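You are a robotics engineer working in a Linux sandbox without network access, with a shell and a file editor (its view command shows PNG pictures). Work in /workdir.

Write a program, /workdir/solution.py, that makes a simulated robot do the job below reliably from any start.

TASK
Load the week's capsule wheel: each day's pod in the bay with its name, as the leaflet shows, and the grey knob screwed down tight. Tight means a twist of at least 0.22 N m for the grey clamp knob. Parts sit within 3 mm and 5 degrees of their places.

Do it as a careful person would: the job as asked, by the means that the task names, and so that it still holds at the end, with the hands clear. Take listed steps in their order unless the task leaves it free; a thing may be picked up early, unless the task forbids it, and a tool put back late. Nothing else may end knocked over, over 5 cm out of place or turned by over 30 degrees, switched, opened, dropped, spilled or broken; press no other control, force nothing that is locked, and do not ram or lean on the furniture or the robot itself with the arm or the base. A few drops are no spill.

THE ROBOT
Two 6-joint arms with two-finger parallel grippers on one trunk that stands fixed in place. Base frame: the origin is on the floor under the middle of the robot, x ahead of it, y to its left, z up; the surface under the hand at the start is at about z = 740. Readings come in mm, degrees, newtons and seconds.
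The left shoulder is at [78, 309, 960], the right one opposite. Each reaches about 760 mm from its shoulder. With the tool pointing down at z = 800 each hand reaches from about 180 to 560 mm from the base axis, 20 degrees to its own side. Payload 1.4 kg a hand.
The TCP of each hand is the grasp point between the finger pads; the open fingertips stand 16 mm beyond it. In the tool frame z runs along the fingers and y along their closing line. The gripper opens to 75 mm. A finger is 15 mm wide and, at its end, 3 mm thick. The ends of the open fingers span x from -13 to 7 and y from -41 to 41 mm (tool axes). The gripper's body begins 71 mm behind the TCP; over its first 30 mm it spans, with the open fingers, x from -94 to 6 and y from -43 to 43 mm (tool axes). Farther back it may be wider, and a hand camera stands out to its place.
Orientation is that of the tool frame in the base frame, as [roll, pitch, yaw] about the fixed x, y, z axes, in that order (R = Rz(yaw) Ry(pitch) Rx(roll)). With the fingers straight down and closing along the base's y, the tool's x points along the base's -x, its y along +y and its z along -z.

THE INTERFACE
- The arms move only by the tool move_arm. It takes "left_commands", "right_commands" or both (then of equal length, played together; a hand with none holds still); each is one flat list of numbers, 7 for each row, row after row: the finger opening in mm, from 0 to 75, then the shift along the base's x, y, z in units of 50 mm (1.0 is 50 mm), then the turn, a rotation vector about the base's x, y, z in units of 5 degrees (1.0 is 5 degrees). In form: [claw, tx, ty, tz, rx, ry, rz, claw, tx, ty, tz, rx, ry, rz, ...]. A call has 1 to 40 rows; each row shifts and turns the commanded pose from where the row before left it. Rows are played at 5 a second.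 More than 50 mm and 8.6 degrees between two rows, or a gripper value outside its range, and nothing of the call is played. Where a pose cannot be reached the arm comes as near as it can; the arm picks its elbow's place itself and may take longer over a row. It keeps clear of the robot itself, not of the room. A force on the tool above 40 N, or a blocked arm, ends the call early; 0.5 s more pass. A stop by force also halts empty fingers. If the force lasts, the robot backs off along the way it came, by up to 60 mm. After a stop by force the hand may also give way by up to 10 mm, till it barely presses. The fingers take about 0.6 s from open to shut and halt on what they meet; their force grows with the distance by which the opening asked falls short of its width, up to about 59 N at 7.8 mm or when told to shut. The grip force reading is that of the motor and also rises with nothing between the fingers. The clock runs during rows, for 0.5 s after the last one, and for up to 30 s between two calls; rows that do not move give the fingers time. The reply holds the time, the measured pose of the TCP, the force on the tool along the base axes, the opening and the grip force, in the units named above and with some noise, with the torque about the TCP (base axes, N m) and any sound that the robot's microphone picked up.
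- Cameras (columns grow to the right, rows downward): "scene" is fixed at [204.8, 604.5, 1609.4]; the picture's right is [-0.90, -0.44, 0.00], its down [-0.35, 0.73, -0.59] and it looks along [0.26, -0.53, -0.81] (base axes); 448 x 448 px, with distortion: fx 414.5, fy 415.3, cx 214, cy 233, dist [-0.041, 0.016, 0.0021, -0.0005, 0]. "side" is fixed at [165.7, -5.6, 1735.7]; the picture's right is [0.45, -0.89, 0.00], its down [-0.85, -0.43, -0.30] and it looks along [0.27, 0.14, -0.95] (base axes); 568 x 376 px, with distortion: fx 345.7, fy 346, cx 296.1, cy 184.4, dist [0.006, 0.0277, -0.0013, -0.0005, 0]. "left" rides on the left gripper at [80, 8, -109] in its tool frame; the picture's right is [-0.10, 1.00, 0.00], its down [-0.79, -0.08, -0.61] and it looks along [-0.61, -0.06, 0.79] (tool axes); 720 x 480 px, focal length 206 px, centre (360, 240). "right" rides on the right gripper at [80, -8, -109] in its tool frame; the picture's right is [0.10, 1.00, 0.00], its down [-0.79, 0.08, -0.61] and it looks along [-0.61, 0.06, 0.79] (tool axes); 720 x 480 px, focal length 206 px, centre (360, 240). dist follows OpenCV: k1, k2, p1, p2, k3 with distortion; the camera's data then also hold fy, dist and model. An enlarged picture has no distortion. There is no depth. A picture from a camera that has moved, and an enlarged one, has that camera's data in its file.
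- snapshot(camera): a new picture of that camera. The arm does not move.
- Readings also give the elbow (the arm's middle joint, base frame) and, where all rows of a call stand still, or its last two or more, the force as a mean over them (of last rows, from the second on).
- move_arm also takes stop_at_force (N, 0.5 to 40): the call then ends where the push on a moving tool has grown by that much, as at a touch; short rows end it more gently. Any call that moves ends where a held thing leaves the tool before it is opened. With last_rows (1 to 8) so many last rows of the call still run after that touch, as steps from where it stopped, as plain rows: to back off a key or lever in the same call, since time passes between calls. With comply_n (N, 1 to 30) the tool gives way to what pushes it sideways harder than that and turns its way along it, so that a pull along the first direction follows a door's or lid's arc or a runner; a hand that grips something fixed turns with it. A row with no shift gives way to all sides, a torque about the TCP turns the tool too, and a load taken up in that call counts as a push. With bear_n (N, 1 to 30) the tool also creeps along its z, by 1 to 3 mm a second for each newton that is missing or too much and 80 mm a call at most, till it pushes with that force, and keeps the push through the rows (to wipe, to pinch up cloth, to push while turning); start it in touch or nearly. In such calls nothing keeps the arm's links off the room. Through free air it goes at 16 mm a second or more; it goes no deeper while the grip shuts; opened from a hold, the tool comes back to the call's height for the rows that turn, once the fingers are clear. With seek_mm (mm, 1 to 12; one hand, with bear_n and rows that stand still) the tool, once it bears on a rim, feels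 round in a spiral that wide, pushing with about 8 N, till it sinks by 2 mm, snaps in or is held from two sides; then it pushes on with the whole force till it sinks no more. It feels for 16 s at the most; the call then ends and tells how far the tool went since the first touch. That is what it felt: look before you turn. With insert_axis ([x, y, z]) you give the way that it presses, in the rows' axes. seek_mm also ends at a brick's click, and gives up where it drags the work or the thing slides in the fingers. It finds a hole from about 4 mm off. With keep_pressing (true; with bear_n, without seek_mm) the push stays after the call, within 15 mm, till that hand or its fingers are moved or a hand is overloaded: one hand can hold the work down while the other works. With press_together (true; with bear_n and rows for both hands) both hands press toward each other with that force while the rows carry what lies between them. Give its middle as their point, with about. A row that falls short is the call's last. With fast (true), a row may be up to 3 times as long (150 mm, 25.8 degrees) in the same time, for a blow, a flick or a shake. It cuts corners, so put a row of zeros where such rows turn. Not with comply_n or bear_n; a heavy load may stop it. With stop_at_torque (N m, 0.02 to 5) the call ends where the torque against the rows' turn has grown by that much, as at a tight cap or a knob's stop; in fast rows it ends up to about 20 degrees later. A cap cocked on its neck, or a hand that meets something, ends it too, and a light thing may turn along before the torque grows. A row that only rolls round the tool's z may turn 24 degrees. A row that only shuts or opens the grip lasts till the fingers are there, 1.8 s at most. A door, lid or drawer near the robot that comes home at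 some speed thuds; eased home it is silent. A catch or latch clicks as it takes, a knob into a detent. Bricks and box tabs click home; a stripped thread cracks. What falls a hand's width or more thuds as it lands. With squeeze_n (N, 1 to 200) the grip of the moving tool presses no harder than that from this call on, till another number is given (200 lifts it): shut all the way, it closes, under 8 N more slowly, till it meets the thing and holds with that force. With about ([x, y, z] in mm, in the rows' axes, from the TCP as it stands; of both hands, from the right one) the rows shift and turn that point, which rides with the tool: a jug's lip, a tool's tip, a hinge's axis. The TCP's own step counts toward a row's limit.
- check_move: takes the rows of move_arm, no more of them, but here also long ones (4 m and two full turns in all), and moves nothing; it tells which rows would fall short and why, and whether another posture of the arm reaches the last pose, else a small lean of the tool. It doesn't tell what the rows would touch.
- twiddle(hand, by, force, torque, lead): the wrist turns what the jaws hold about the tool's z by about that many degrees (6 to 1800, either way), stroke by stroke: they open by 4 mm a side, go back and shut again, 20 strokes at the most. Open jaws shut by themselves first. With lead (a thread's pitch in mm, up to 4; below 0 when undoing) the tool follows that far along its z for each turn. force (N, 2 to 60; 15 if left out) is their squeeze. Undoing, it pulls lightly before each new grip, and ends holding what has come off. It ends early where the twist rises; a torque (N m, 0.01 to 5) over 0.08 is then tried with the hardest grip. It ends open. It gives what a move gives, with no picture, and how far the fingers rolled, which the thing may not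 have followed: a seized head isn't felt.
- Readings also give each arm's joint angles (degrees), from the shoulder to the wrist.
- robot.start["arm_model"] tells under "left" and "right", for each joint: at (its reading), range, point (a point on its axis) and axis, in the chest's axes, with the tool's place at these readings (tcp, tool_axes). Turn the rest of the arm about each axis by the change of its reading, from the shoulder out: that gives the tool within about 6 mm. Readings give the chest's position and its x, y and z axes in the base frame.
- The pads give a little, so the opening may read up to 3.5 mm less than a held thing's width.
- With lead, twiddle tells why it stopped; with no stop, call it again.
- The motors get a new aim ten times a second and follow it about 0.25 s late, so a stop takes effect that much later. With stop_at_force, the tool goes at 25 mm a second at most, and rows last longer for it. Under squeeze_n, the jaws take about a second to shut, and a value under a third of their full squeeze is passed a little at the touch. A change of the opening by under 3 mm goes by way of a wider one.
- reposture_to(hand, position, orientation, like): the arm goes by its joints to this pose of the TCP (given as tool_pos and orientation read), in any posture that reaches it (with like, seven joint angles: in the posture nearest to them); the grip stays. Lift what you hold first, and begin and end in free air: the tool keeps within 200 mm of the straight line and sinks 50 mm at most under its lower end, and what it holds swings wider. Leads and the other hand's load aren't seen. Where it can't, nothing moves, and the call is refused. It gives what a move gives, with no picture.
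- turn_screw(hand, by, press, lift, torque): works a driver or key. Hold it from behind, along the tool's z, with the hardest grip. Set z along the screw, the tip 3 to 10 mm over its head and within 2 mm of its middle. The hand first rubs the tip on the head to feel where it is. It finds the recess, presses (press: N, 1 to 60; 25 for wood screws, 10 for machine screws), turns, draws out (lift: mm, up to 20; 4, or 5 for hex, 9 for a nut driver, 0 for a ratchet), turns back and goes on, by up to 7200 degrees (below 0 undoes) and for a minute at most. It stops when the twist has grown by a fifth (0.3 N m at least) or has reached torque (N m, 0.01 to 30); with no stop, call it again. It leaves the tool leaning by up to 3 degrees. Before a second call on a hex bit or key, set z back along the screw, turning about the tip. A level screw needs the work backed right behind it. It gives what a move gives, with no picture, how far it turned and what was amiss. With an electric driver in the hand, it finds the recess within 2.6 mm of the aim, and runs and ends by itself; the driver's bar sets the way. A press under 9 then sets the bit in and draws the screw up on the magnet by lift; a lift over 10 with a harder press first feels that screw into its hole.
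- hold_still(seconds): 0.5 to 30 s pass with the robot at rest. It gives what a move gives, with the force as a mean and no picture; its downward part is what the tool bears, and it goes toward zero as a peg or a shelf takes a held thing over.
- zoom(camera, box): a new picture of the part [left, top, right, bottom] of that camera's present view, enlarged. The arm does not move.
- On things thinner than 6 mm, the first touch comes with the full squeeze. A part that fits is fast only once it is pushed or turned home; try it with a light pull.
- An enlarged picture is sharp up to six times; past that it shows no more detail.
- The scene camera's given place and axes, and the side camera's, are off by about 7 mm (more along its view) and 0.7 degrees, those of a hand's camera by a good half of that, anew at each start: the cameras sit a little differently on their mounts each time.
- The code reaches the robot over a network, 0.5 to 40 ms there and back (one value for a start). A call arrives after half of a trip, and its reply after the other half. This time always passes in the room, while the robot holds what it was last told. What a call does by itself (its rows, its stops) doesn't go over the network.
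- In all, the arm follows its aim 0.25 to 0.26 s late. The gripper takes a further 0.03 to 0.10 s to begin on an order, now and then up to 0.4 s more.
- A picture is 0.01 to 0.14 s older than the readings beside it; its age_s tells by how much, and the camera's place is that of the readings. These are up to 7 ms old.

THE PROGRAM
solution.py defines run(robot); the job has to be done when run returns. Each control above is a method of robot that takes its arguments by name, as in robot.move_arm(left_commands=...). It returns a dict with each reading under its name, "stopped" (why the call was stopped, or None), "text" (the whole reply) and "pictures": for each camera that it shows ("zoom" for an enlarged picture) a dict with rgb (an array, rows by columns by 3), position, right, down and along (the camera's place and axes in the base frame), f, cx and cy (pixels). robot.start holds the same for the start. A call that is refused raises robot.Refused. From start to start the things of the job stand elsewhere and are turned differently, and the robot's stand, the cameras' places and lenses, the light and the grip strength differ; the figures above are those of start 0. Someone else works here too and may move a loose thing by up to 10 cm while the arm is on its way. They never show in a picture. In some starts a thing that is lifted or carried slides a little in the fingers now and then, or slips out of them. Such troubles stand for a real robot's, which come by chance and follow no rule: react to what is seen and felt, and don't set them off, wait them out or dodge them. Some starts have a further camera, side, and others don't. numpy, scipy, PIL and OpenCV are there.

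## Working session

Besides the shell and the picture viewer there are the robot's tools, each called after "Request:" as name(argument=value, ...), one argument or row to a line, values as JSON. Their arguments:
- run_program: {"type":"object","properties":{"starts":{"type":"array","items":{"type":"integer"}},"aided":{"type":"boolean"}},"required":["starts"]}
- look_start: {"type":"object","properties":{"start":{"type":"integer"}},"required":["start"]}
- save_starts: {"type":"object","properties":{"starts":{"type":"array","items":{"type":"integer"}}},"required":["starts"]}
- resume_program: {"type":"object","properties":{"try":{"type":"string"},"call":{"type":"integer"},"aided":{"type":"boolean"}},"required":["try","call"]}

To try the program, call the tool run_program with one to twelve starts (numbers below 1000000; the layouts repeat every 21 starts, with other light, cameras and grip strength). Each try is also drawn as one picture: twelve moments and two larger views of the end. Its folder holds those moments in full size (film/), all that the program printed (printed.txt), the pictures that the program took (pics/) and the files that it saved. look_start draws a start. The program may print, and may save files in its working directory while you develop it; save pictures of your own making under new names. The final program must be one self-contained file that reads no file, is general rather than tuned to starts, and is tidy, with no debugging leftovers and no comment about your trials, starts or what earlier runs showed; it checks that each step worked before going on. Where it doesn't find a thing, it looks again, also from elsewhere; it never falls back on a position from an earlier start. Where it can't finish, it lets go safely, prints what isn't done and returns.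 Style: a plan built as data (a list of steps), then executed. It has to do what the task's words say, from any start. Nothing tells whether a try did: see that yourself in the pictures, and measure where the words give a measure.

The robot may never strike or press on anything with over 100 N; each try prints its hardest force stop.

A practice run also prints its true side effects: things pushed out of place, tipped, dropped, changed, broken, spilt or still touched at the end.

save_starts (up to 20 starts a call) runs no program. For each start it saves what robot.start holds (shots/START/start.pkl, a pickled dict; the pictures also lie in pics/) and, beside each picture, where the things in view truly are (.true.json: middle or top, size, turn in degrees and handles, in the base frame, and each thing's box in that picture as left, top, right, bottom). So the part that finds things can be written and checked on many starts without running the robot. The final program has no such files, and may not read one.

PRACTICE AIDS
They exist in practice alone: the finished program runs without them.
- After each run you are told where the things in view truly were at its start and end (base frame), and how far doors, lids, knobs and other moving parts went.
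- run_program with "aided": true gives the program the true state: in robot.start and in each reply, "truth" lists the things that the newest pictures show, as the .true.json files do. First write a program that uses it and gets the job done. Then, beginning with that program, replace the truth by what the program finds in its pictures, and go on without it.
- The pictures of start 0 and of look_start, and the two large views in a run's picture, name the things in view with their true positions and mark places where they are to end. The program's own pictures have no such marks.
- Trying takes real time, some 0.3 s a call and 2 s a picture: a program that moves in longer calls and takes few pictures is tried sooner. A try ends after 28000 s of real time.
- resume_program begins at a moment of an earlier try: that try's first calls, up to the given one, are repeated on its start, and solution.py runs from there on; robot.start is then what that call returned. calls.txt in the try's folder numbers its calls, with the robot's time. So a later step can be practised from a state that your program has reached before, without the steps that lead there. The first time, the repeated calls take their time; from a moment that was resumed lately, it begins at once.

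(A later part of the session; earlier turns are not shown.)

```bash
cd /workdir; cat src/f_parts.py src/h_plan.py
```

```text
# ---------------------------------------------------------------- the gripper (tool frame)

PAD = np.array([-3.0, 0.0, 8.0])  # the middle of the part of a finger that grips
WIDE, NARROW = 75.0, 10.0  # openings; narrow fingers hide less of the table
FINGER_SECTIONS = ((16, -7, 2.5), (-13, -31, 7.5), (-62, -73, 28))  # z, back edge's x, thickness
FINGER_FRONT = 6.5
HOUSING = box((-94, -62, -105), (8, 62, -62))


def finger_solids(opening):
    return [Solid([(x, side * (opening / 2 + y), z) for z, back, thickness in sections
                   for x in (back, FINGER_FRONT) for y in (0, thickness)])
            for side in (1, -1) for sections in (FINGER_SECTIONS[:2], FINGER_SECTIONS[1:])]


def gripper_cloud(opening, camera):
    """Points on the fingers, the housing, the wrist and the camera, for clearance checks."""
    levels, backs, thicknesses = np.array(FINGER_SECTIONS[::-1]).T
    points = []
    for z in (16, 9, 2, -6, -14, -24, -36, -49, -62):
        back, thickness = np.interp(z, levels, backs), np.interp(z, levels, thicknesses)
        points += [(x, side * (opening / 2 + y), z) for x in np.linspace(back, FINGER_FRONT, 4)
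                   for side in (1, -1) for y in (0, thickness)]
    points += itertools.product((-94, -60, -26, 8), (-62, -20, 20, 62), (-64, -100))
    wrist = [ring(36, z, 8) + (-44, 0, 0) for z in (-130, -170)]
    lens = apply(camera, list(itertools.product((-12, 0, 12), (-12, 0, 12), (-23, -11, 1))))
    stalk = along(np.array([0, 0, -120.0]), lens.mean(0), 12)
    return np.vstack([points, *wrist, lens, stalk])


def finger_edges(opening):
    """The fingers' outline as the hand's camera sees it."""
    outline = (((6.3, 2.3, 15), (6.3, 7.5, -14), 1, 1.3), ((6.3, 7.5, -14), (6.3, 23.4, -51), 1, 2),
               ((6.3, 0, 15), (-6.7, 0, 15), -1, 1.5), ((-6.7, 0, 15), (-39.9, 1.3, -25), -1, 2))
    parts = []
    for side in (1, -1):
        place = lambda point: (np.array(point) + (0, opening / 2, 0)) * (1, side, 1)
        for start, end, facing, spacing in outline:
            start, end = place(start), place(end)
            parts.append(Edges(along(start, end, spacing, 3), unit(end - start), (0, side * facing, 0), LIGHTER))
        parts.append(Edges(along(place((5.9, 0, 15)), place((5.9, 2.3, 15)), 0.4, 0.5),
                           (0, 1, 0), (0, 0, 1), LIGHTER))
    return Edges.join(parts)


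# ---------------------------------------------------------------- the wheel and its board
# The wheel's frame is the world frame: its origin is on the board under the stud, and
# Monday's bay, marked by two red dots, lies along -x. The week runs clockwise from there.

UP = np.array([0.0, 0.0, 1.0])
BAY_ANGLE = 360 / 7
WHEEL_RADIUS, BAY_FLOOR, WALL_TOP, POD_TOP, STUD_TOP = 100.0, 14.0, 22.0, 42.0, 56.0
BOARD_LOW, BOARD_HIGH, TABLE = np.array([-110, -315]), np.array([210, 315]), -12.0
TABLE_HEIGHT = 740.0  # over the floor
POST = [cylinder(9, 0, 38, 8), cylinder(4.2, 0, STUD_TOP, 8)]
WHEEL = [cylinder(WHEEL_RADIUS + 1, 0, BAY_FLOOR), Solid(np.r_[ring(84, 0, 7), ring(84, WALL_TOP, 7)]), *POST]
SURFACES = [box((-1000, -1500, -100), (1000, 1500, TABLE)), box((*BOARD_LOW, TABLE), (*BOARD_HIGH, 0))]
ROUND_STUD = cylinder(12, 0, STUD_TOP + 1, 8)  # wide enough not to slip through a cloud of points
PIN = cylinder(5, 0, 6, 6).moved(pose((70, 170, 0)))
LEAFLET = Solid([(x, y, z) for y in (-330, 330) for x, z in ((222, TABLE), (700, TABLE), (400, 330))])
RED_DOTS = np.array([turn(2, 180 + angle) @ (89.5, 0, BAY_FLOOR) for angle in (-16.5, 16.5)])


def wall_edges():
    inner, outer = (ring(apothem / np.cos(np.pi / 7), WALL_TOP, 7) for apothem in (29.9, 74))
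    parts = []
    for i in range(7):
        for start, end in ((inner[i], inner[i - 1]), (outer[i], outer[i - 1]), (inner[i], outer[i])):
            tangent = unit(end - start)
            for outward in (np.cross(tangent, UP), np.cross(UP, tangent)):
                parts.append(Edges(along(start, end, 4, 4) + 1.4 * outward, tangent, outward, DARKER))
    return Edges.join(parts)


WALL_EDGES = wall_edges()


def rim_edges(eye):
    outward = ring(1, 0, 140)
    sight = eye - ring(WHEEL_RADIUS, BAY_FLOOR, 140)
    chamfer_hidden = -(sight * outward).sum(-1) > sight[:, 2]
    rim = np.where(chamfer_hidden[:, None], (WHEEL_RADIUS - 2) * outward + BAY_FLOOR * UP,
                   WHEEL_RADIUS * outward + (BAY_FLOOR - 2) * UP)
    return Edges(rim, np.cross(UP, outward), outward, DARKER)


def wheel_edges(eye):
    return Edges.join([WALL_EDGES, rim_edges(eye)])


# ---------------------------------------------------------------- the loose parts

class Grips:
    """Ways to hold a part: the tool's pose in the part's frame, the width held, and a cost."""

    def __init__(self, poses, widths, costs):
        self.poses, self.widths, self.costs = np.array(poses), np.array(widths), np.array(costs)

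    @classmethod
    def around(cls, families):
        """For each closing line, the hand coming from every side, either way round."""
        grips = []
        for closing, zero, width, cost, pad_at in families:
            for sign, pitch in itertools.product((1, -1), range(0, 360, 5)):
                approach = spin(pitch * np.array(closing)) @ zero
                across = sign * np.array(closing)
                rotation = np.column_stack([np.cross(across, approach), across, approach])
                grips.append((pose(pad_at(approach) - rotation @ PAD, rotation), width, cost))
        return cls(*zip(*grips))


class Part:
    """A loose thing: where it is, how well it was seen there (1 is well enough), and the grips that failed."""

    def __init__(self):
        self.pose, self.certainty, self.placed, self.bad_picks, self.bad_fits = None, 0.0, False, [], []

    def is_home(self, T, camera):
        """Whether T is in its place, allowing for what the camera misjudges along its line of sight."""
        miss, sight = gap(self.home_near(T), T), (T - camera)[:3, 3]
        miss[:3] -= np.clip(miss[:3] @ sight / (sight @ sight), -0.02, 0.02) * sight
        return norm(miss[:3]) < 3 and norm(miss[3:]) < 5

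    def settle(self, T):
        self.pose, self.placed = self.home_near(T), True


class Pod(Part):
    """Origin in the middle, x toward the long face, z toward the lid with the day's name."""

    HALF, DEPTH = 14.0, 40
    HEEL, LEANS = np.array([-20, 0, -10]), np.array([0, 3, 6, 9, 12])  # into a far bay it goes heel first
    PLAN = np.array([(20, -32.4, 0), (20, 32.4, 0), (-20, 13.15, 0), (-20, -13.15, 0)])
    SIDES = unit(np.roll(PLAN, -1, 0) - PLAN)
    NORMALS = np.cross(SIDES, UP)
    solids = [Solid(np.r_[PLAN + HALF * UP, PLAN - HALF * UP])]
    cloud = np.vstack([along(a, b, 9) + z * UP for a, b in zip(PLAN, np.roll(PLAN, -1, 0)) for z in (-14, 14)])
    radius, prior, least_share = 40.0, known_within((10, 10, 10, 6, 6, 6)), 0.6
    rests = [np.eye(3), turn(0, 180), turn(1, 90), *(turn(1, 90) @ turn(2, s * (90 + BAY_ANGLE / 2)) for s in (1, -1))]

    def __init__(self, day, index, hue, hue_spread, saturation):
        super().__init__()
        self.name, self.hue, self.hue_spread, self.saturation = day + " pod", hue, hue_spread, saturation
        self.goal = pose(rotation=turn(2, 180 - index * BAY_ANGLE)) @ pose((52, 0, BAY_FLOOR + self.HALF))
        self.goals = self.goal @ pose(self.HEEL, turn(1, -self.LEANS)) @ pose(-self.HEEL)

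    def home_near(self, T):
        return self.goal

    @classmethod
    def edges(cls, eye):
        """The outline and the creases of the rounded prism; its body is a little inside its lid."""
        parts = []

        def add(start, end, first, second, rounding, inset, spacing):
            tangent, corner = unit(end - start), (first + second) / (1 + first @ second)
            points = along(start, end, spacing, 2 + rounding) - rounding * corner - inset
            sight = unit(eye - points.mean(0))
            if (first @ sight) * (second @ sight) < 0:
                outward = unit(np.cross(tangent, sight))
                outward *= np.sign(outward @ corner)
                parts.append(Edges(points + rounding * outward, tangent, outward, OUTLINE))
            elif first[2] > 0 and min(first @ sight, second @ sight) > 0.2:
                parts.append(Edges(points + rounding * unit(corner), tangent, second - first, CREASE)[::2])

        for i, (start, normal) in enumerate(zip(cls.PLAN, cls.NORMALS)):
            end, before, lift = cls.PLAN[(i + 1) % 4], cls.NORMALS[i - 1], cls.HALF * UP
            add(start + lift, end + lift, UP, normal, 1.0, 0, 2)
            add(start - lift, end - lift, -UP, normal, 2.3, 0.5 * normal, 2)
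            add(start - 15 * UP, start + 13 * UP, before, normal, 3.2, 0.5 * (before + normal) / (1 + before @ normal), 1.5)
        return Edges.join(parts)


def pod_grips():
    """Across the parallel faces, across lid and base, or across a slanted face and the far corner."""
    high = lambda approach: -approach[2] * (19 - 11 * approach[2] ** 2) * UP
    families = [((1, 0, 0), -UP, Pod.DEPTH, 0.0, lambda approach: high(approach) - 6 * approach * (0, 1, 0)),
                ((0, 0, 1), (1, 0, 0), 28, 0.3, lambda approach: (3, 0, 0) - 11 * approach)]
    for normal, corner in ((Pod.NORMALS[1], Pod.PLAN[0]), (Pod.NORMALS[3], Pod.PLAN[1])):
        middle = 0.94 * corner + 28 * normal
        families.append((normal, -UP, 57, 0.4, lambda approach, at=middle: at + high(approach)))
    return Grips.around(families)


Pod.grips = pod_grips()
WEEK = [  # each day's hue, how far that may stray, and its least saturation
    ("Monday", 3, 14, 0.45), ("Tuesday", 25, 10, 0.52), ("Wednesday", 50, 12, 0.5), ("Thursday", 130, 30, 0.3),
    ("Friday", 218, 14, 0.45), ("Saturday", 272, 24, 0.3), ("Sunday", 330, 19, 0.18)]
FIRST_TURN = 60  # given to the knob before the hand first lets it go


class Knob(Part):
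    """Origin in the middle of the underside; a wide flange below a hub with a threaded hole."""

    FLANGE, HUB, TOP = 4.0, 15.25, 22.0
    LEAD_IN = 7.0  # how far it slides onto the stud before the thread takes
    name, radius, prior = "clamp knob", 40.0, known_within((15, 15, 15, 6, 6, 0.01))
    least_share = 0.45  # of its edges: it is as grey as the board
    solids = [cylinder(40, 0, FLANGE), cylinder(15.5, 0, TOP, 12)]
    cloud = np.r_[ring(40, 0, 24), ring(22, 0, 12), ring(15.5, TOP, 12)]
    rests = [np.eye(3)]
    goals = pose(STUD_TOP * UP, turn(2, range(0, 360, 15)))

    def __init__(self):
        super().__init__()
        self.grips = Grips.around([(turn(2, heading)[1], -UP, 30, 0.0, self.pad_at) for heading in range(0, 180, 15)])

    def home_near(self, T):
        """On the stud, anywhere from the start of the thread down."""
        return pose(np.clip(T[2, 3], POD_TOP - 1.5, STUD_TOP - self.LEAD_IN + 1) * UP, turn(2, heading_of(T)))

    @staticmethod
    def pad_at(approach):
        return (15 - 3 * approach[2]) * UP

    @classmethod
    def edges(cls, eye):
        outward = ring(1, 0, 96)
        tangents, parts = np.cross(UP, outward), []
        for radius, z, stride in ((cls.radius, cls.FLANGE, 1), (cls.HUB, cls.TOP, 2)):
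            points = radius * outward + z * UP
            side_seen = (unit(eye - points) * outward).sum(-1) > 0.15
            parts.append(Edges(points, tangents, outward, np.where(side_seen, DARKER, OUTLINE))[::stride])
        parts[0] = parts[0][~cls.solids[1].hides(eye, parts[0].points, 1)]
        parts.append(Edges(4.1 * outward + cls.TOP * UP, tangents, -outward, DARKER)[::4])
        return Edges.join(parts)


# ---------------------------------------------------------------- planning a part's way home

HOVER = 40.0
PICK_ROOM, PLACE_ROOM = 9.0, 4.0  # the gap beside a part for each open finger


def clearance(poses, cloud, solids):
    """For each pose, how far the cloud of points stays from the solids."""
    points = apply(poses, cloud)
    return np.min([solid.distance(points).min(-1) for solid in solids], axis=0)


def resting(part, rotation, spot):
    """The part's pose when it stands, so turned, on a spot of the board or the table."""
    return pose(np.asarray(spot) - (part.cloud @ rotation.T)[:, 2].min() * UP, rotation)


def way_in(tool):
    """The direction in which open fingers come and go: upward, but between their own planes."""
    closing = tool[..., :3, 1]
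    return unit(UP - closing * closing[..., 2:])


def opening_for(width, room):
    return float(min(width + 2 * room, WIDE))


class Transfer:
    """One pick and place: who holds the part how (the tool in the part's frame), and where it goes."""

    def __init__(self, arm, part, grip, width, target, final):
        self.arm, self.part, self.width, self.target, self.final = arm, part, width, target, final
        self.grip = self.planned = grip

    def squared(self):
        """The grip as the jaws enforce it: their closing line, and the middle between them, are as planned."""
        closing, pad = self.planned[:3, 1], apply(self.grip, PAD)
        rotation = Rotation.align_vectors([closing], [self.grip[:3, 1]])[0].as_matrix() @ self.grip[:3, :3]
        return pose(pad + closing * ((self.planned[:3, 3] - pad) @ closing), rotation) @ pose(-PAD)

    def tool_for(self, place):
        return place @ self.grip

    @property
    def place(self):
        """Where the part is while it is held."""
        return self.arm.pose @ inv(self.grip)


class Planner:
    """Finds the cheapest chain of transfers from a part's place to its goal. Between two
    transfers the part stands on a free spot, where either arm can take it anew."""

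    def __init__(self, arms, scene, part, held=None):
        self.arms, self.part, self.held, self.board = arms, part, held, scene.board
        self.obstacles = scene.obstacles(part)
        grips = part.grips
        self.grips = grips if held is None else Grips([*grips.poses, held.grip], [*grips.widths, held.width], [*grips.costs, 0])

    def stands(self):
        """Poses in which the part could stand on free spots, and a cost for how crowded they are."""
        on_board = [(x, y, 0) for x in (-65, -20, 25, 70) for y in range(-270, 271, 30)]
        on_table = [(BOARD_LOW[0] - 55, y, TABLE) for y in range(-270, 271, 45)]
        spots = apply(self.board, on_board + on_table)
        room = clearance(pose(spots + 3 * UP), np.zeros((1, 3)), self.obstacles[2:]) - self.part.radius
        chosen = []
        for i in np.argsort(norm(spots[:, :2] + (60, 0)) - 2 * np.minimum(room, 45)):
            if room[i] > 14 and len(chosen) < 10 and (norm(spots[chosen] - spots[i]) > 65).all():
                chosen.append(i)
        rests = self.part.rests[:1] if tilt_of(self.part.pose) < 45 else self.part.rests
        stands = [(resting(self.part, turn(2, yaw) @ rest, spots[i]), max(40 - room[i], 0) / 100)
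                  for i in chosen for rest in rests for yaw in range(0, 360, 30)]
        return [place for place, _ in stands], np.array([cost for _, cost in stands])

    def reach_costs(self, arm, places, least_room):
        """The cost of each grip at each place, by the hand's slant and the joints' room."""
        tools = places[:, None] @ self.grips.poses
        slant, askew = 180 - tilt_of(tools), np.degrees(np.arcsin(np.minimum(np.abs(tools[..., 2, 1]), 1)))
        likely = (slant < 66) & (askew < 40)
        room = np.minimum(arm.room(tools[likely]), arm.room(shifted(tools[likely], HOVER * UP)) + 3)
        costs = np.full(likely.shape, np.inf)
        costs[likely] = np.where(room > least_room, 0.06 * np.maximum(10 - room, 0) + 0.5 * np.maximum(4 - room, 0), np.inf)
        return costs + 0.5 + (slant / 55) ** 2 + (askew / 40) ** 2 + self.grips.costs / 2

    def aversion(self, arm, failures):
        """A grip like one that has failed costs more."""
        costs = np.zeros(len(self.grips.costs))
        for failure in failures:
            unlike = norm((self.grips.poses - failure.grip)[:, :3, :3].reshape(-1, 9))
            costs += 0.5 * (failure.arm is arm) * np.exp(-(unlike / 0.5) ** 2)
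        return costs

    def goal_costs(self, arm):
        """The camera should look down on the goal. A pod goes in by its parallel faces, and
        level if it can; the knob needs room for a first turn."""
        goals = self.part.goals
        sight = (goals[:, None] @ self.grips.poses)[..., 2, :3] @ unit(arm.mount[:3, 3])
        costs = (np.maximum(np.degrees(np.arccos(sight)) - 50, 0) / 25) ** 2 + self.aversion(arm, self.part.bad_fits)
        if isinstance(self.part, Pod):
            costs += 0.1 * Pod.LEANS[:, None] + np.where(self.grips.widths == Pod.DEPTH, 0, np.inf)
            return costs + self.reach_costs(arm, goals, 0)
        return costs + np.maximum(*(self.reach_costs(arm, goals @ pose(rotation=turn(2, -angle)), 0) for angle in (0, FIRST_TURN)))

    def clutter_costs(self, arm, place, grips, final):
        """The cost of how closely the hand passes other things, for some grips at one place."""
        tools, costs = place @ self.grips.poses[grips], np.empty(len(grips))
        for width in np.unique(self.grips.widths[grips]):
            same = self.grips.widths[grips] == width
            cloud = gripper_cloud(opening_for(width, PLACE_ROOM if final else PICK_ROOM), arm.mount)
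            free = np.min([clearance(shifted(tools[same], lift * way_in(tools[same])), cloud, self.obstacles)
                           for lift in (0, 15)], axis=0)
            own = clearance(tools[same], cloud, [solid.moved(place) for solid in self.part.solids])
            tight = (np.maximum((3.5 if final else 8) - free, 0) / 5) ** 2 + 1.5 * np.maximum(0.5 - free, 0)
            costs[same] = np.where((free > -3) & (own > 0), tight, np.inf)
        return costs

    def first_costs(self, arm):
        """A held part stays in its grip."""
        if self.held:
            return np.r_[np.full(len(self.grips.costs) - 1, np.inf), 0 if arm is self.held.arm else np.inf]
        return self.reach_costs(arm, self.part.pose[None], -2)[0] + self.aversion(arm, self.part.bad_picks)

    def next_transfer(self, home=True):
        """The first transfer of the way home, or else of the way to any free spot; None if there is none."""
        stands, crowding = self.stands()
        places = np.array([self.part.pose, *stands, *self.part.goals])
        first_goal = len(stands) + 1
        costs = np.stack([np.vstack([self.first_costs(arm), self.reach_costs(arm, places[1:first_goal], 0) + crowding[:, None],
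                                     self.goal_costs(arm)]) for arm in self.arms], 1)
        checked = {(0, hand) for hand in range(len(self.arms)) if self.held}
        while True:
            remaining = np.where((np.arange(len(places)) >= first_goal) == home, 0, np.inf)
            for _ in range(5 if home else 1):
                onward = (costs[1:] + remaining[1:, None, None]).min(0)
                if home:
                    remaining[:first_goal] = (costs[:first_goal] + onward).min((1, 2))
            if np.isinf((costs[0] + onward).min()):
                return None
            legs, at = [], 0
            while not legs or (home and at < first_goal and len(legs) < 5):
                hand, grip = np.unravel_index((costs[at] + onward).argmin(), onward.shape)
                legs.append((at, 1 + (costs[1:, hand, grip] + remaining[1:]).argmin(), hand, grip))
                at = legs[-1][1]
            unchecked = {(place, hand) for start, end, hand, _ in legs for place in (start, end)} - checked
            if not unchecked:
                _, end, hand, grip = legs[0]
                return Transfer(self.arms[hand], self.part, self.grips.poses[grip], self.grips.widths[grip],
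                                places[end], end >= first_goal)
            for at, hand in unchecked:
                grips = np.flatnonzero(np.isfinite(costs[at, hand]))
                costs[at, hand, grips] += self.clutter_costs(self.arms[hand], places[at], grips, at >= first_goal)
            checked |= unchecked
```

```bash
cd /workdir; cat src/i_find.py src/j_scene.py
```

```text
# ---------------------------------------------------------------- finding things in a picture

REACHES = (4, 3, 2, 1.5, 1.2)
FAR_REACHES = (8, 6, *REACHES)
WHEEL_PRIOR = known_within((20, 20, 20, 8, 8, 8))
WORK_ZONE = np.array([(200, -650), (830, 750)])  # in the robot's base frame
SPREAD_OF_PARTS = 510.0  # what lies farther from the wheel belongs to other work


def find_discs(view, arm, height, radii):
    """The spots of the work zone, at that height, that best show a level round outline, with its radius."""
    cell = min(radii) / 20
    spots = apply(arm.base, np.stack(np.meshgrid(*(np.arange(*span, cell) for span in WORK_ZONE.T), 0), -1)[:, :, 0])
    spots[..., 2] = height
    points = apply(inv(arm.camera), spots)
    light = cv2.GaussianBlur(np.log(view.colours(view.pixels(points)) + 25), (0, 0), 1.0)
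    slope = np.gradient(light, axis=1) + 1j * np.gradient(light, axis=0)
    field = (slope ** 2).sum(-1) / ((np.abs(slope) ** 2).sum(-1) + 0.02 ** 2) * view.shows(points)
    offset = np.add.outer(1j * np.arange(-35, 36), np.arange(-35, 36))
    scores = []
    for radius in radii:
        band = np.exp(-(np.abs(offset) - radius / cell) ** 2 / 2)
        kernel = band / band.sum() * np.exp(2j * np.angle(offset))
        scores.append(cv2.filter2D(field.real, -1, kernel.real) + cv2.filter2D(field.imag, -1, kernel.imag))
    score = np.max(scores, axis=0)
    peaks = np.argwhere((score == cv2.dilate(score, np.ones((21, 21)))) & (score > 0.15))
    peaks = [tuple(peak) for peak in sorted(peaks, key=lambda peak: -score[tuple(peak)])]
    blockers = arm.blockers()
    return [(spots[peak], radii[np.argmax([layer[peak] for layer in scores])]) for peak in peaks
            if not any(solid.hides(np.zeros(3), points[peak]) for solid, _ in blockers)]


def track(view, guess, edges_of, blockers, prior, reach):
    """Fit a thing's edges after searching sideways for them, up to the reach."""
    edges = edges_of(inv(guess)[:3, 3]).seen(view, guess, blockers)
    if len(edges.points) < 24:
        return Fit(guess)
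    start = best_shift(view, guess, edges[::2], grid(reach, max(1, reach / 22)), max(0.7, reach / 30))
    return fit_edges(view, start, edges_of, blockers, prior, FAR_REACHES)


def fit_whole_wheel(view, guess, edges_of, blockers):
    """Fit the wheel however it is turned: the walls fix it up to a bay, the red dots mark Monday."""
    rim = fit_edges(view, guess, rim_edges, blockers, known_within((40, 40, 40, 6, 6, 0.01)), (24, 18, 12, 8, 6)).pose
    fit = max((track(view, start @ pose(rotation=turn(2, yaw)), edges_of, blockers, WHEEL_PRIOR, 14)
               for start in (guess, rim) for yaw in np.arange(0, BAY_ANGLE, 6.5)), key=lambda fit: fit.share)
    fit = fit_edges(view, fit.pose, edges_of, blockers, WHEEL_PRIOR, FAR_REACHES)
    bays = fit.pose @ pose(rotation=turn(2, BAY_ANGLE * np.arange(7)))
    colours = view.colours(view.pixels(apply(bays, RED_DOTS)))
    redness = (colours[..., 0] / (colours[..., 1:].max(-1) + 10)).min(1)
    return bays[redness.argmax()] if fit.share > 0.4 and redness.max() > 1.1 * np.sort(redness)[-2] else None


def white_of(view, wheel):
    """The camera's colour cast, from the white rim of the wheel."""
    points = apply(wheel, ring(84, BAY_FLOOR, 70))
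    colours = view.colours(view.pixels(points[view.shows(points)]))
    colours = colours[(colours.max(1) < 250) & (colours.min(1) > 0.55 * colours.max(1))]
    if len(colours) < 10:
        return np.ones(3)
    white = np.median(colours[colours.sum(1) >= np.median(colours.sum(1))], axis=0)
    return white / white.max()


def tinted(pod, colours, white, strictness=1.0):
    """Which pixels of a picture have the pod's colour."""
    hue, saturation, value = cv2.split(cv2.cvtColor(colours / np.float32(255 * white), cv2.COLOR_RGB2HSV))
    return ((np.abs((hue - pod.hue + 180) % 360 - 180) < pod.hue_spread)
            & (saturation > strictness * pod.saturation) & (value > 0.1))


class Blob:
    """The outline of a patch of colour, measured in mm as if it lay at the given height."""

    def __init__(self, view, camera, hull, height):
        rays = view.rays(hull)
        self.axes = Rotation.align_vectors([unit(rays.min(0) + rays.max(0))], [UP])[0].as_matrix()
        sight = camera[:3, :3] @ self.axes[:, 2]
        self.distance = (height - camera[2, 3]) / min(sight[2], -0.05)
        self.spot = camera[:3, 3] + self.distance * sight
        self.outline = (rays @ self.axes)[:, :2] / (rays @ self.axes)[:, 2:] * self.distance
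        self.misfit = abs(np.log((cv2.contourArea(np.float32(self.outline)) + 1) / 2300))


def pod_blobs(view, camera, white, pod, height, distance):
    """The patches that have the pod's colour and about its size, the likeliest first.
    They lose their thin tails, which are reflections."""
    smooth, blobs = cv2.GaussianBlur(view.rgb, (0, 0), 0.8), []
    brush = cv2.getStructuringElement(cv2.MORPH_ELLIPSE, (1 + 2 * int(4 * view.focal / distance),) * 2)
    outlines = lambda mask: cv2.findContours(mask, cv2.RETR_EXTERNAL, cv2.CHAIN_APPROX_SIMPLE)[0]
    for strictness in (0.8, 1.0, 1.2, 1.45):
        mask = np.uint8(tinted(pod, smooth, white, strictness))
        cv2.drawContours(mask, outlines(mask), -1, 1, cv2.FILLED)
        blobs += [Blob(view, camera, cv2.convexHull(outline)[:, 0], height)
                  for outline in outlines(cv2.morphologyEx(mask, cv2.MORPH_OPEN, brush)) if cv2.contourArea(outline) > 12]
    return sorted((blob for blob in blobs if blob.misfit < 1.3), key=lambda blob: blob.misfit)


def pod_attitudes():
    """The ways a pod may lie, each with the corners of its patch of colour and how unusual it is.
    In the first ones only the top shows its colour; the sides are in the shade."""
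    core = np.array([(x, side * y, z) for x, y in ((18.3, 29.8), (-18.3, 12.1))
                     for side in (1, -1) for z in (12.3, -12.3)])  # the pod less its rounding
    rotations, corners, oddities = [turn(2, np.arange(0, 360, 5))], 72 * [core[::2].repeat(2, 0)], 72 * [0.1]
    for rest, tilts in zip(Pod.rests[::2], ((0, 10, 20, 30, 45), (0, 15), (0, 15))):
        for tilt in tilts:
            for way in np.arange(0, 360, 30 if tilt > 15 else 45) if tilt else [0]:
                rotations.append(turn(2, np.arange(0, 360, 5)) @ turn(2, way) @ turn(1, tilt) @ turn(2, -way) @ rest)
                corners += 72 * [core]
                oddities += 72 * [0.15 * (tilt > 0) + 0.15 * (tilt > 30) + 0.15 * (rest[2, 2] < 0.5)]
    return np.concatenate(rotations), np.array(corners), np.array(oddities)


ATTITUDES, PATCH_CORNERS, ODDITIES = pod_attitudes()


def pod_guesses(blob, camera, count):
    """Distinct poses (camera frame) in which a pod is as wide as the blob in every direction."""
    ways = ring(1, 0, 36)[:, :2]
    rotations = blob.axes.T @ camera[:3, :3].T @ ATTITUDES
    corners = PATCH_CORNERS @ rotations.transpose(0, 2, 1)
    models = ((corners[..., :2] / (1 + corners[..., 2:] / blob.distance)) @ ways.T).max(1) + 1.7
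    seen = (blob.outline @ ways.T).max(0)
    centred = np.eye(36) - ways @ ways.T / 18
    shapes, shape = models @ centred, seen @ centred
    scales = (shapes @ shape / (shapes ** 2).sum(1))[:, None]
    costs = norm(shape - scales * shapes) / 6 + ODDITIES + 3 * np.abs(np.log(scales[:, 0]))
    middles = np.c_[(seen - scales * models) @ ways / 18, np.full(len(scales), blob.distance)] / scales
    poses, guesses = pose(middles @ blob.axes.T, blob.axes @ rotations), []
    for T in poses[np.argsort(costs)[:400]]:
        if len(guesses) < count and all(norm(gap(T, other)[3:]) > 22 for other in guesses):
            guesses.append(T)
    return guesses


FLIP = pose(rotation=turn(0, 180))
POD_LABEL = np.array([(x, y * (18 + 0.45 * x), Pod.HALF) for x in np.linspace(-12, 16, 15) for y in np.linspace(-1, 1, 15)])


def colours_at(view, points, blockers):
    keep = in_sight(view, points, blockers)
    return view.colours(view.pixels(points))[keep]


def has_colour(view, T, blockers, pod, white):
    colours = colours_at(view, apply(T, 0.6 * Pod.cloud), blockers)
    return len(colours) > 10 and tinted(pod, colours[None], white, 0.6).mean() > 0.4


def lid_up(view, T, blockers):
    """A pod's outline is the same either way up; the white name tells the lid from the base."""
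    facing, averted = (T, T @ FLIP) if inv(T)[2, 3] > 0 else (T @ FLIP, T)
    colours = colours_at(view, apply(facing, POD_LABEL), blockers)
    if len(colours) < 80:
        return facing
    low, high = np.percentile(colours.min(1), (25, 93))
    return facing if high - low > 0.15 * (high + 20) else averted


def loose_fits(view, arm, part, blockers, spot, known):
    """Fits of a part near a spot, from ever more far-fetched guesses."""
    guess = inv(arm.camera) @ (pose(spot) if known is None else known)
    if known is not None:
        yield fit_edges(view, guess, part.edges, blockers, part.prior, REACHES)
    if known is not None or isinstance(part, Knob):
        yield track(view, guess, part.edges, blockers, part.prior, 22)
    if isinstance(part, Pod):
        blobs = pod_blobs(view, arm.camera, arm.white, part, spot[2], norm(guess[:3, 3]))
        for blob, count in zip((blob for blob in blobs if norm(blob.spot - spot) < 60), (4, 3, 2, 2, 2)):
            for start in pod_guesses(blob, arm.camera, count):
                yield fit_edges(view, start, part.edges, blockers, part.prior, REACHES)


def held_fits(view, held, blockers):
    """Fits of a held part. The jaws keep it square, but it may pivot or slide between them."""
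    grip, part = held.squared(), held.part
    prior = part.prior + known_within((10, 0.2, 10, 0.25, 10, 0.25), grip[:3, :3])
    for shift, pivot in itertools.product(((0, 0, 0), (0, 0, 5), (-6, 0, 0), (6, 0, 0), (0, 0, 10)),
                                          (0, 8, -8, 16, -16, 25, -25, 35, -35)):
        guess = inv(held.arm.mount) @ pose(PAD + shift, turn(1, pivot)) @ pose(-PAD) @ inv(grip)
        yield fit_edges(view, guess, part.edges, blockers, prior, REACHES)


def best_fit(fits, view, arm, part, blockers):
    """The first fit that is convincing, or else the best; what it encloses must have the part's colour."""
    passable = []
    for fit in fits:
        if fit.share > part.least_share and (isinstance(part, Knob) or has_colour(view, fit.pose, blockers, part, arm.white)):
            passable.append(fit)
            if fit.share > 0.88 and fit.count > 50:
                break
    return max(passable, key=lambda fit: fit.merit, default=None)
# ---------------------------------------------------------------- what is known of the table

class Scene:
    def __init__(self):
        self.pods = [Pod(day, index, *colour) for index, (day, *colour) in enumerate(WEEK)]
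        self.knob = Knob()
        self.parts = [*self.pods, self.knob]
        self.board, self.held = np.eye(4), None

    def solids(self, without=None):
        if self.held:
            self.held.part.pose = self.held.place
        return [solid.moved(part.pose) for part in self.parts
                if part is not without and part.pose is not None for solid in part.solids]

    def obstacles(self, without=None):
        """The table and the board, then all that stands on them."""
        return [solid.moved(self.board) for solid in (*SURFACES, PIN, LEAFLET)] + [*WHEEL, ROUND_STUD] + self.solids(without)

    def blockers(self, arm, without=None, fixed=POST):
        camera = inv(arm.camera)
        return arm.blockers() + [(solid.moved(camera), 1.5) for solid in fixed + self.solids(without)]

    # The wheel

    def see_wheel(self, arm):
        """Look at the wheel where it is expected and calibrate the arm by it; returns the view."""
        guess, blockers = inv(arm.camera), self.blockers(arm)
        if len(wheel_edges(arm.camera[:3, 3]).seen(arm.wide, guess, blockers).points) < 85:
            return None
        view = arm.zoom(ring(WHEEL_RADIUS + 15, 10, 12))
        fit = fit_edges(view, guess, wheel_edges, blockers, WHEEL_PRIOR, REACHES)
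        if fit.share < 0.85:
            fit = max(fit, track(view, guess, wheel_edges, blockers, WHEEL_PRIOR, 33), key=lambda fit: fit.share)
            fit = fit_edges(view, fit.pose, wheel_edges, blockers, WHEEL_PRIOR, REACHES)
        turned = gap(np.eye(4), arm.camera @ fit.pose)[3:]
        if fit.share < 0.65 or (fit.count < 130 and norm(turned * (1, 1, 0.4)) > 4):
            return None
        arm.learn(fit)
        return view

    def unhidden_edges(self, eye):
        """The wheel's edges that are in sight whichever bays the seated pods are in."""
        edges = wheel_edges(eye)
        if any(pod.placed for pod in self.pods):
            for pod in self.pods:
                edges = edges[~Pod.solids[0].moved(pod.goal).hides(eye, edges.points, 1.5)]
        return edges

    def find_wheel(self, arm):
        """Search all that the arm sees for the wheel; returns where it stood in the world so far."""
        for spot, radius in find_discs(arm.snapshot(), arm, BAY_FLOOR, range(84, 135, 5))[:3]:
            view, blockers = arm.zoom(ring(radius + 25, 0, 12) + spot), arm.blockers()
            middle = spot + (1 - WHEEL_RADIUS / radius) * (arm.camera[:3, 3] - spot)
            T = fit_whole_wheel(view, inv(arm.camera) @ pose(middle - BAY_FLOOR * UP), self.unhidden_edges, blockers)
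            if T is None:
                continue
            blockers += [(solid.moved(T @ part.pose), 1.5) for part in self.parts if part.placed for solid in part.solids]
            fit = fit_edges(view, T, wheel_edges, blockers, WHEEL_PRIOR, REACHES)
            if fit.share > 0.6:
                found = arm.camera @ fit.pose
                found = pose(found[:3, 3] * (1, 1, 0), turn(2, heading_of(found)))
                arm.rebase(found)
                arm.learn(fit)
                arm.white = white_of(view, fit.pose)
                return found

    def check_bays(self, arm, view, pods):
        """Note for these pods whether they are down in their bays; returns those that the view shows."""
        shown = []
        for pod in pods:
            guess, blockers = inv(arm.camera) @ pod.goal, self.blockers(arm, pod, WHEEL)
            if len(Pod.edges(inv(guess)[:3, 3]).seen(view, guess, blockers).points) > 50:
                fit = fit_edges(view, guess, Pod.edges, blockers, known_within((2, 2, 2, 1, 1, 2)), REACHES)
                pod.placed = fit.share > 0.5 and pod.is_home(arm.camera @ fit.pose, arm.camera)
                shown.append(pod)
        return shown

    # The loose parts

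    def close_up(self, arm, part, spot):
        return arm.zoom(np.r_[ring(55, -12, 8), ring(55, 20, 8)] + spot), self.blockers(arm, part, WHEEL)

    def measure(self, arm, part, spot, known=None):
        """Enlarge a spot and fit the part there; returns the fit in the world, or None."""
        view, blockers = self.close_up(arm, part, spot)
        fit = best_fit(loose_fits(view, arm, part, blockers, spot, known), view, arm, part, blockers)
        return fit and Fit(arm.camera @ (fit.pose if part is self.knob else lid_up(view, fit.pose, blockers)),
                           fit.share, fit.count)

    def measure_held(self):
        """The pose of the held part in the world, or None."""
        arm, part = self.held.arm, self.held.part
        view, blockers = self.close_up(arm, part, self.held.place[:3, 3])
        fit = best_fit(held_fits(view, self.held, blockers), view, arm, part, blockers)
        return fit and arm.camera @ fit.pose

    def grounded(self, arm, part, T):
        """From afar the distance is the least certain: slide T along the line of sight till it rests."""
        sight = T[:3, 3] - arm.camera[:3, 3]
        poses = pose(T[:3, 3] + np.linspace(-0.06, 0.06, 61)[:, None] * sight, T[:3, :3])
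        obstacles = self.obstacles(part)
        touching = clearance(poses, part.cloud, obstacles[:2] + WHEEL[:1]) < 0
        if touching[0]:
            return None
        if norm(T[:2, 3]) > WHEEL_RADIUS and touching.any():
            return poses[touching.argmax()]
        return T if clearance(T[None], part.cloud, obstacles)[0] < 10 else None

    def candidates(self, arm, view, part):
        """The spots of a wide view that may hold the part, the likeliest first."""
        if part is self.knob:
            spots = [spot + (norm(spot[:2]) < WHEEL_RADIUS) * (1 - part.radius / radius) * (arm.camera[:3, 3] - spot)
                     for spot, radius in find_discs(view, arm, 0, (38.5, 41, 44, 47))]
        else:
            spots = [blob.spot for blob in pod_blobs(view, arm.camera, arm.white, part, 10, 1000)]
        chosen = []
        for spot in spots:
            own = apply(inv(arm.base), spot)[:2]
            in_zone = ((WORK_ZONE[0] < own) & (own < WORK_ZONE[1])).all() and norm(spot) < SPREAD_OF_PARTS
            printed = apply(inv(self.board), spot)[0] > BOARD_HIGH[0] + 35
            if in_zone and not printed and all(norm(spot - other) > 25 for other in chosen):
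                chosen.append(spot)
        return chosen[:4]

    def search(self, arms, parts):
        """Locate the parts from where the arms stand, and note how well each of them was seen."""
        views = [arm.snapshot() for arm in arms]
        for part in parts:
            sightings = [(rank + norm(spot - arm.camera[:3, 3]) / 400, arm, spot) for arm, view in zip(arms, views)
                         for rank, spot in enumerate(self.candidates(arm, view, part))]
            for _, arm, spot in sorted(sightings, key=lambda sighting: sighting[0]):
                if part.certainty >= 1 or part.placed:
                    break
                unmoved = part.pose is not None and norm((part.pose[:3, 3] - spot)[:2]) < 25
                fit = self.measure(arm, part, spot, part.pose if unmoved else None)
                T = fit and self.grounded(arm, part, fit.pose)
                if T is not None and (certainty := min(fit.share / 0.83, fit.count / 85)) > part.certainty:
                    part.pose, part.certainty = T, certainty
                    if part.is_home(T, arm.camera):
                        part.settle(T)
```

```bash
cd /workdir; ls runs/025_start0 | head -40; grep -nE "SETBACK|STOP|SOUND|UNSEAT|best_swing|knob_height|tighten" runs/025_start0/log.txt | tail -60 | cut -c1-220; cat exp/dev.py exp/traces.py exp/tail.py; cat exp/e15.py
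```

```text
calls.txt
film
film.png
log.txt
pics
printed.txt
rec.pkl
solution.py
state_114.pkl
state_138.pkl
state_154.pkl
state_20.pkl
state_205.pkl
state_221.pkl
state_241.pkl
state_286.pkl
state_331.pkl
state_347.pkl
state_366.pkl
state_382.pkl
state_400.pkl
state_418.pkl
state_434.pkl
state_453.pkl
state_482.pkl
state_500.pkl
state_502.pkl
state_504.pkl
state_506.pkl
state_508.pkl
state_72.pkl
state_98.pkl
105:[71 88s] SETBACK in pick the Monday pod is not where it was
602:[453 506s] > tighten
604:[453 506s]    best_swing -> [left,[-6.6  0.  24.4] h180.0 t150.0,55.00,-95.00] 
609:[456 513s]    knob_height left -> 49.05 
615:[465 531s]    knob_height left -> 48.81 
621:[474 549s]    knob_height left -> 48.87 
625:[482 568s] SETBACK in knob_height the wheel is not where it was
627:[482 568s] > tighten
629:[482 568s]    best_swing -> [left,[-6.6  0.  24.4] h180.0 t150.0,55.00,-90.00] 
634:[485 570s]    knob_height left -> 49.06 
640:[494 588s]    knob_height left -> 48.30 
643:[500 602s] SETBACK in knob_height the wheel is not where it was
645:[500 602s] > tighten
647:[500 602s]    best_swing -> [left,[-7.   0.  23.8] h180.0 t145.0,60.00,-85.00] 
650:[502 605s] SETBACK in knob_height the wheel is not where it was
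652:[502 605s] > tighten
654:[502 605s]    best_swing -> [left,[-7.   0.  23.8] h180.0 t145.0,60.00,-85.00] 
657:[504 607s] SETBACK in knob_height the wheel is not where it was
659:[504 607s] > tighten
661:[504 607s]    best_swing -> [left,[-7.   0.  23.8] h180.0 t145.0,60.00,-85.00] 
664:[506 609s] SETBACK in knob_height the wheel is not where it was
666:[506 609s] > tighten
668:[506 609s]    best_swing -> [left,[-7.   0.  23.8] h180.0 t145.0,60.00,-85.00] 
671:[508 610s] SETBACK in knob_height the wheel is not where it was
673:[508 610s] > tighten
675:[508 610s]    best_swing -> [left,[-7.   0.  23.8] h180.0 t145.0,60.00,-85.00] 
678:[510 612s] SETBACK in knob_height the wheel is not where it was

# ======== development harness (not part of the final program)
import pickle,time,traceback,os
np.set_printoptions(precision=1,suppress=True,linewidth=200)
LOGF=open('log.txt','w') if 'OFFLINE' not in globals() else None
NOW=[0,0]
def log(*a): print(f'[{NOW[0]} {NOW[1]:.0f}s]',*a,file=LOGF,flush=True)
def small(r):
    r=dict(r); r['pictures']={k:dict(v,rgb=cv2.imencode('.png',np.ascontiguousarray(v['rgb']),[cv2.IMWRITE_PNG_COMPRESSION,1])[1]) for k,v in r.get('pictures',{}).items()}; return r
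class Recorder:
    def __init__(s,robot):
        s.r=robot; s.start=robot.start; s.Refused=robot.Refused; s.f=open('rec.pkl','wb'); pickle.dump(('start',{},small(robot.start)),s.f)
    def __getattr__(s,name):
        def call(**k):
            r=getattr(s.r,name)(**k); pickle.dump((name,k,small(r)),s.f); s.f.flush(); NOW[0]+=1; NOW[1]=r.get('clock',NOW[1])
            if r.get('stopped'): log('STOPPED',r['stopped'])
            for l in r['text'].split('\n'):
                if 'sound' in l or 'hear' in l or 'microphone' in l: log('SOUND',l[:150])
            return r
        return call
def P(T): return 'None' if T is None else f'{T[:3,3]} h{heading_of(T):.1f} t{tilt_of(T):.1f}'
def show(x):
    if isinstance(x,np.ndarray): return P(x) if x.shape==(4,4) else str(x) if x.size<8 else ''
    if isinstance(x,Arm): return x.side
    if isinstance(x,(Pod,Knob)): return x.name[:3]
    if isinstance(x,Fit): return f'fit{x.share:.2f}/{x.count}'
    if isinstance(x,Transfer): return f'<{x.arm.side} {x.part.name[:3]} w{x.width} slant{180-tilt_of(x.target@x.grip):.0f} room{x.arm.room(x.target@x.grip):.0f} {"FINAL" if x.final else P(x.target)}>'
    if isinstance(x,(list,tuple)): return '['+','.join(map(show,x))+']' if len(x)<9 else ''
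    if isinstance(x,float): return f'{x:.2f}'
    return str(x) if x is None or isinstance(x,(int,str,bool,np.bool_)) else ''
def trace(cls,*names,before=False):
    for name in names:
        if not hasattr(cls,name): continue
        def wrap(f,name=name):
            def g(s,*a,**k):
                if before: log('>',name,*map(show,a))
                try: r=f(s,*a,**k)
                except Setback as e:
                    if not hasattr(e,'told'): log('SETBACK in',name,e); e.told=1
                    raise
                if not before: log('  ',name,*map(show,a[:3] if name!='measure' or len(a)<4 else a[:2]),'->',*([P(r.pose)] if isinstance(r,Fit) else []),show(r),*([gap(a[3],r.pose)] if name=='measure' and len(a)>3 and r is not None else []),LAST[0] if name=='measure' and r is None else '')
                return r
            return g
        setattr(cls,name,wrap(getattr(cls,name)))
LAST=['']
_fe=fit_edges
def fit_edges(view,*a):
    f=_fe(view,*a)
    if len(LAST)<2 or LAST[1] is not view or f.share>LAST[2]: LAST[:]=show(f),view,f.share
    return f
_learn=Arm.learn
def learn(s,f): log('   learn',s.side,show(f),gap(np.eye(4),s.camera@f.pose)); _learn(s,f)
Arm.learn=learn
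exec(open('/workdir/exp/traces.py').read()) if 'OFFLINE' in globals() else None
def save(job):
    if LOGF is None: return
    sc=job.scene; h=sc.held
    st=dict(arms=[{k:v for k,v in vars(a).items() if k not in('robot','linkage','wide','reply')} for a in job.arms],start=small(job.arms[0].robot.start),
        parts=[(p.pose,p.placed) for p in sc.parts],board=sc.board,job={k:v for k,v in vars(job).items() if isinstance(v,(int,float,bool))},
        held=h and (job.arms.index(h.arm),sc.parts.index(h.part),h.grip,h.width,h.target,h.final))
    pickle.dump(st,open(f'state_{NOW[0]}.pkl','wb')); log('saved')
def restore(robot,path):
    st=pickle.load(open(path,'rb')); now=robot.start; s0=dict(st['start']); s0['pictures']={k:dict(v,rgb=cv2.imdecode(v['rgb'],1)) for k,v in s0['pictures'].items()}
    robot.start=s0; job=Job(robot); sc=job.scene; NOW[0]=int(path.split('_')[-1][:-4])
    r=robot.hold_still(seconds=.5)
    for a,d in zip(job.arms,st['arms']): vars(a).update(d); a.reply=r
    for p,(T,pl) in zip(sc.parts,st['parts']): p.pose,p.placed=T,pl
    sc.board=st['board']; vars(job).update(st['job']); job.calibrated=list(job.arms)
    for p in sc.pods:
        if p.pose is not None and np.allclose(p.pose,p.goal): p.pose=p.goal
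    if st['held']:
        i,j,*rest=st['held']; h=sc.held=Transfer(job.arms[i],sc.parts[j],*rest); g=h.part.grips
        h.planned=g.poses[(norm((g.poses-h.grip)[:,:3,:3].reshape(-1,9))+(g.widths!=h.width)).argmin()]
    return job
trace(Scene,'find_wheel','measure','search','check_bays')
trace(Planner,'next_transfer')
def saving(name):
    f=getattr(Job,name)
    def g(s,*a,**k): save(s); return f(s,*a,**k)
    setattr(Job,name,g)
for n in('seat','mount','tighten','fit_in'): saving(n)
trace(Job,'calibrate','seat','mount','tighten','inspect','pick','stand','fit_in','recover','survey','release',before=True)
trace(Job,'travel')
_approach=Arm.approach
def approach(s,T,*a):
    r=_approach(s,T,*a); log('   approach miss',gap(T,s.pose)); return r
Arm.approach=approach
_trim=Arm.trim
def trim(s): log('   trim',gap(s.linkage.forward(s.course), s.read)); _trim(s)
Arm.trim=trim
trace(Job,'knob_height','careful_stroke','best_swing')
_stroke=Job.stroke
def stroke(s,arm,grip,start,end,height,**k):
    r=_stroke(s,arm,grip,start,end,height,**k); log(f'   stroke {start:.0f}>{end:.0f} h{height:.1f} M',np.round(arm.reading('moment')*100),'F',arm.reading('contact_force'),f'w{arm.width:.1f}',r or ''); return r
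Job.stroke=stroke
_sw=Scene.see_wheel
def see_wheel(s,arm):
    r=_sw(s,arm); h=s.held
    if h and h.arm is arm and norm(h.place[:2,3])<70 and h.place[2,3]<75: log('   held at',gap(getattr(h.part,'goal',pose(49*UP,turn(2,heading_of(h.place)))),h.place),'F',arm.reading('contact_force'))
    return r
Scene.see_wheel=see_wheel
trace(Job,'overlook',before=True)
_cb=Scene.check_bays
def check_bays(s,arm,view,pods):
    was=[p for p in s.pods if p.placed]; r=_cb(s,arm,view,pods)
    for p in was:
        if not p.placed: log('UNSEATED',p.name)
    return r
Scene.check_bays=check_bays
_mh=Scene.measure_held
def measure_held(s):
    was=s.held.place; r=_mh(s); T=inv(s.held.arm.pose); log('   measure_held',LAST[0],'lost' if r is None else gap(T@was,T@r),f'w{s.held.arm.width:.1f}'); return r
Scene.measure_held=measure_held
_run=run
def run(robot):
    t0=time.process_time()
    try: _run(Recorder(robot))
    except Exception: log(traceback.format_exc()); raise
    finally: log('cpu',round(time.process_time()-t0))

def run(robot):
    job=restore(robot,'/workdir/runs/022_start3/state_255.pkl')
    held=job.scene.held; arm=held.arm; goal=held.part.goal
    rel=lambda:gap(np.eye(4),inv(goal)@held.place)
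    for off in ((0,0),(2,0),(0,2),(-2,0),(0,-2),(3.5,0),(0,3.5),(-3.5,0),(0,-3.5)):
        t=goal@pose((*off,0))
        job.line_up(shifted(t,12*UP),26,1.0)
        log('>> lined',off,rel())
        arm.shift((goal[2,3]-held.place[2,3]-5)*UP,4); job.need_wheel(arm)
        log('>> sunk',rel(),arm.reading('contact_force'))
        for radius in (3,5.5):
            if rel()[2]<2.5: break
            mid=arm.truly(arm.course,arm.errors); mid=pose(mid[:3,3],held.tool_for(goal)[:3,:3]); mid[:2,3]=t[:2,3]+held.tool_for(goal)[:2,3]-goal[:2,3]
            arm.follow([arm.joints_for(shifted(mid,s)) for s in [*ring(radius,0,8),(radius,0,0),(0,0,0)]],2)
            arm.doubt_wheel(); job.need_wheel(arm); log('>> wiggled',radius,rel(),arm.reading('contact_force'))
        arm.glide(shifted(arm.pose,(66-held.place[2,3])*UP)); job.need_wheel(arm); job.see_held()
```

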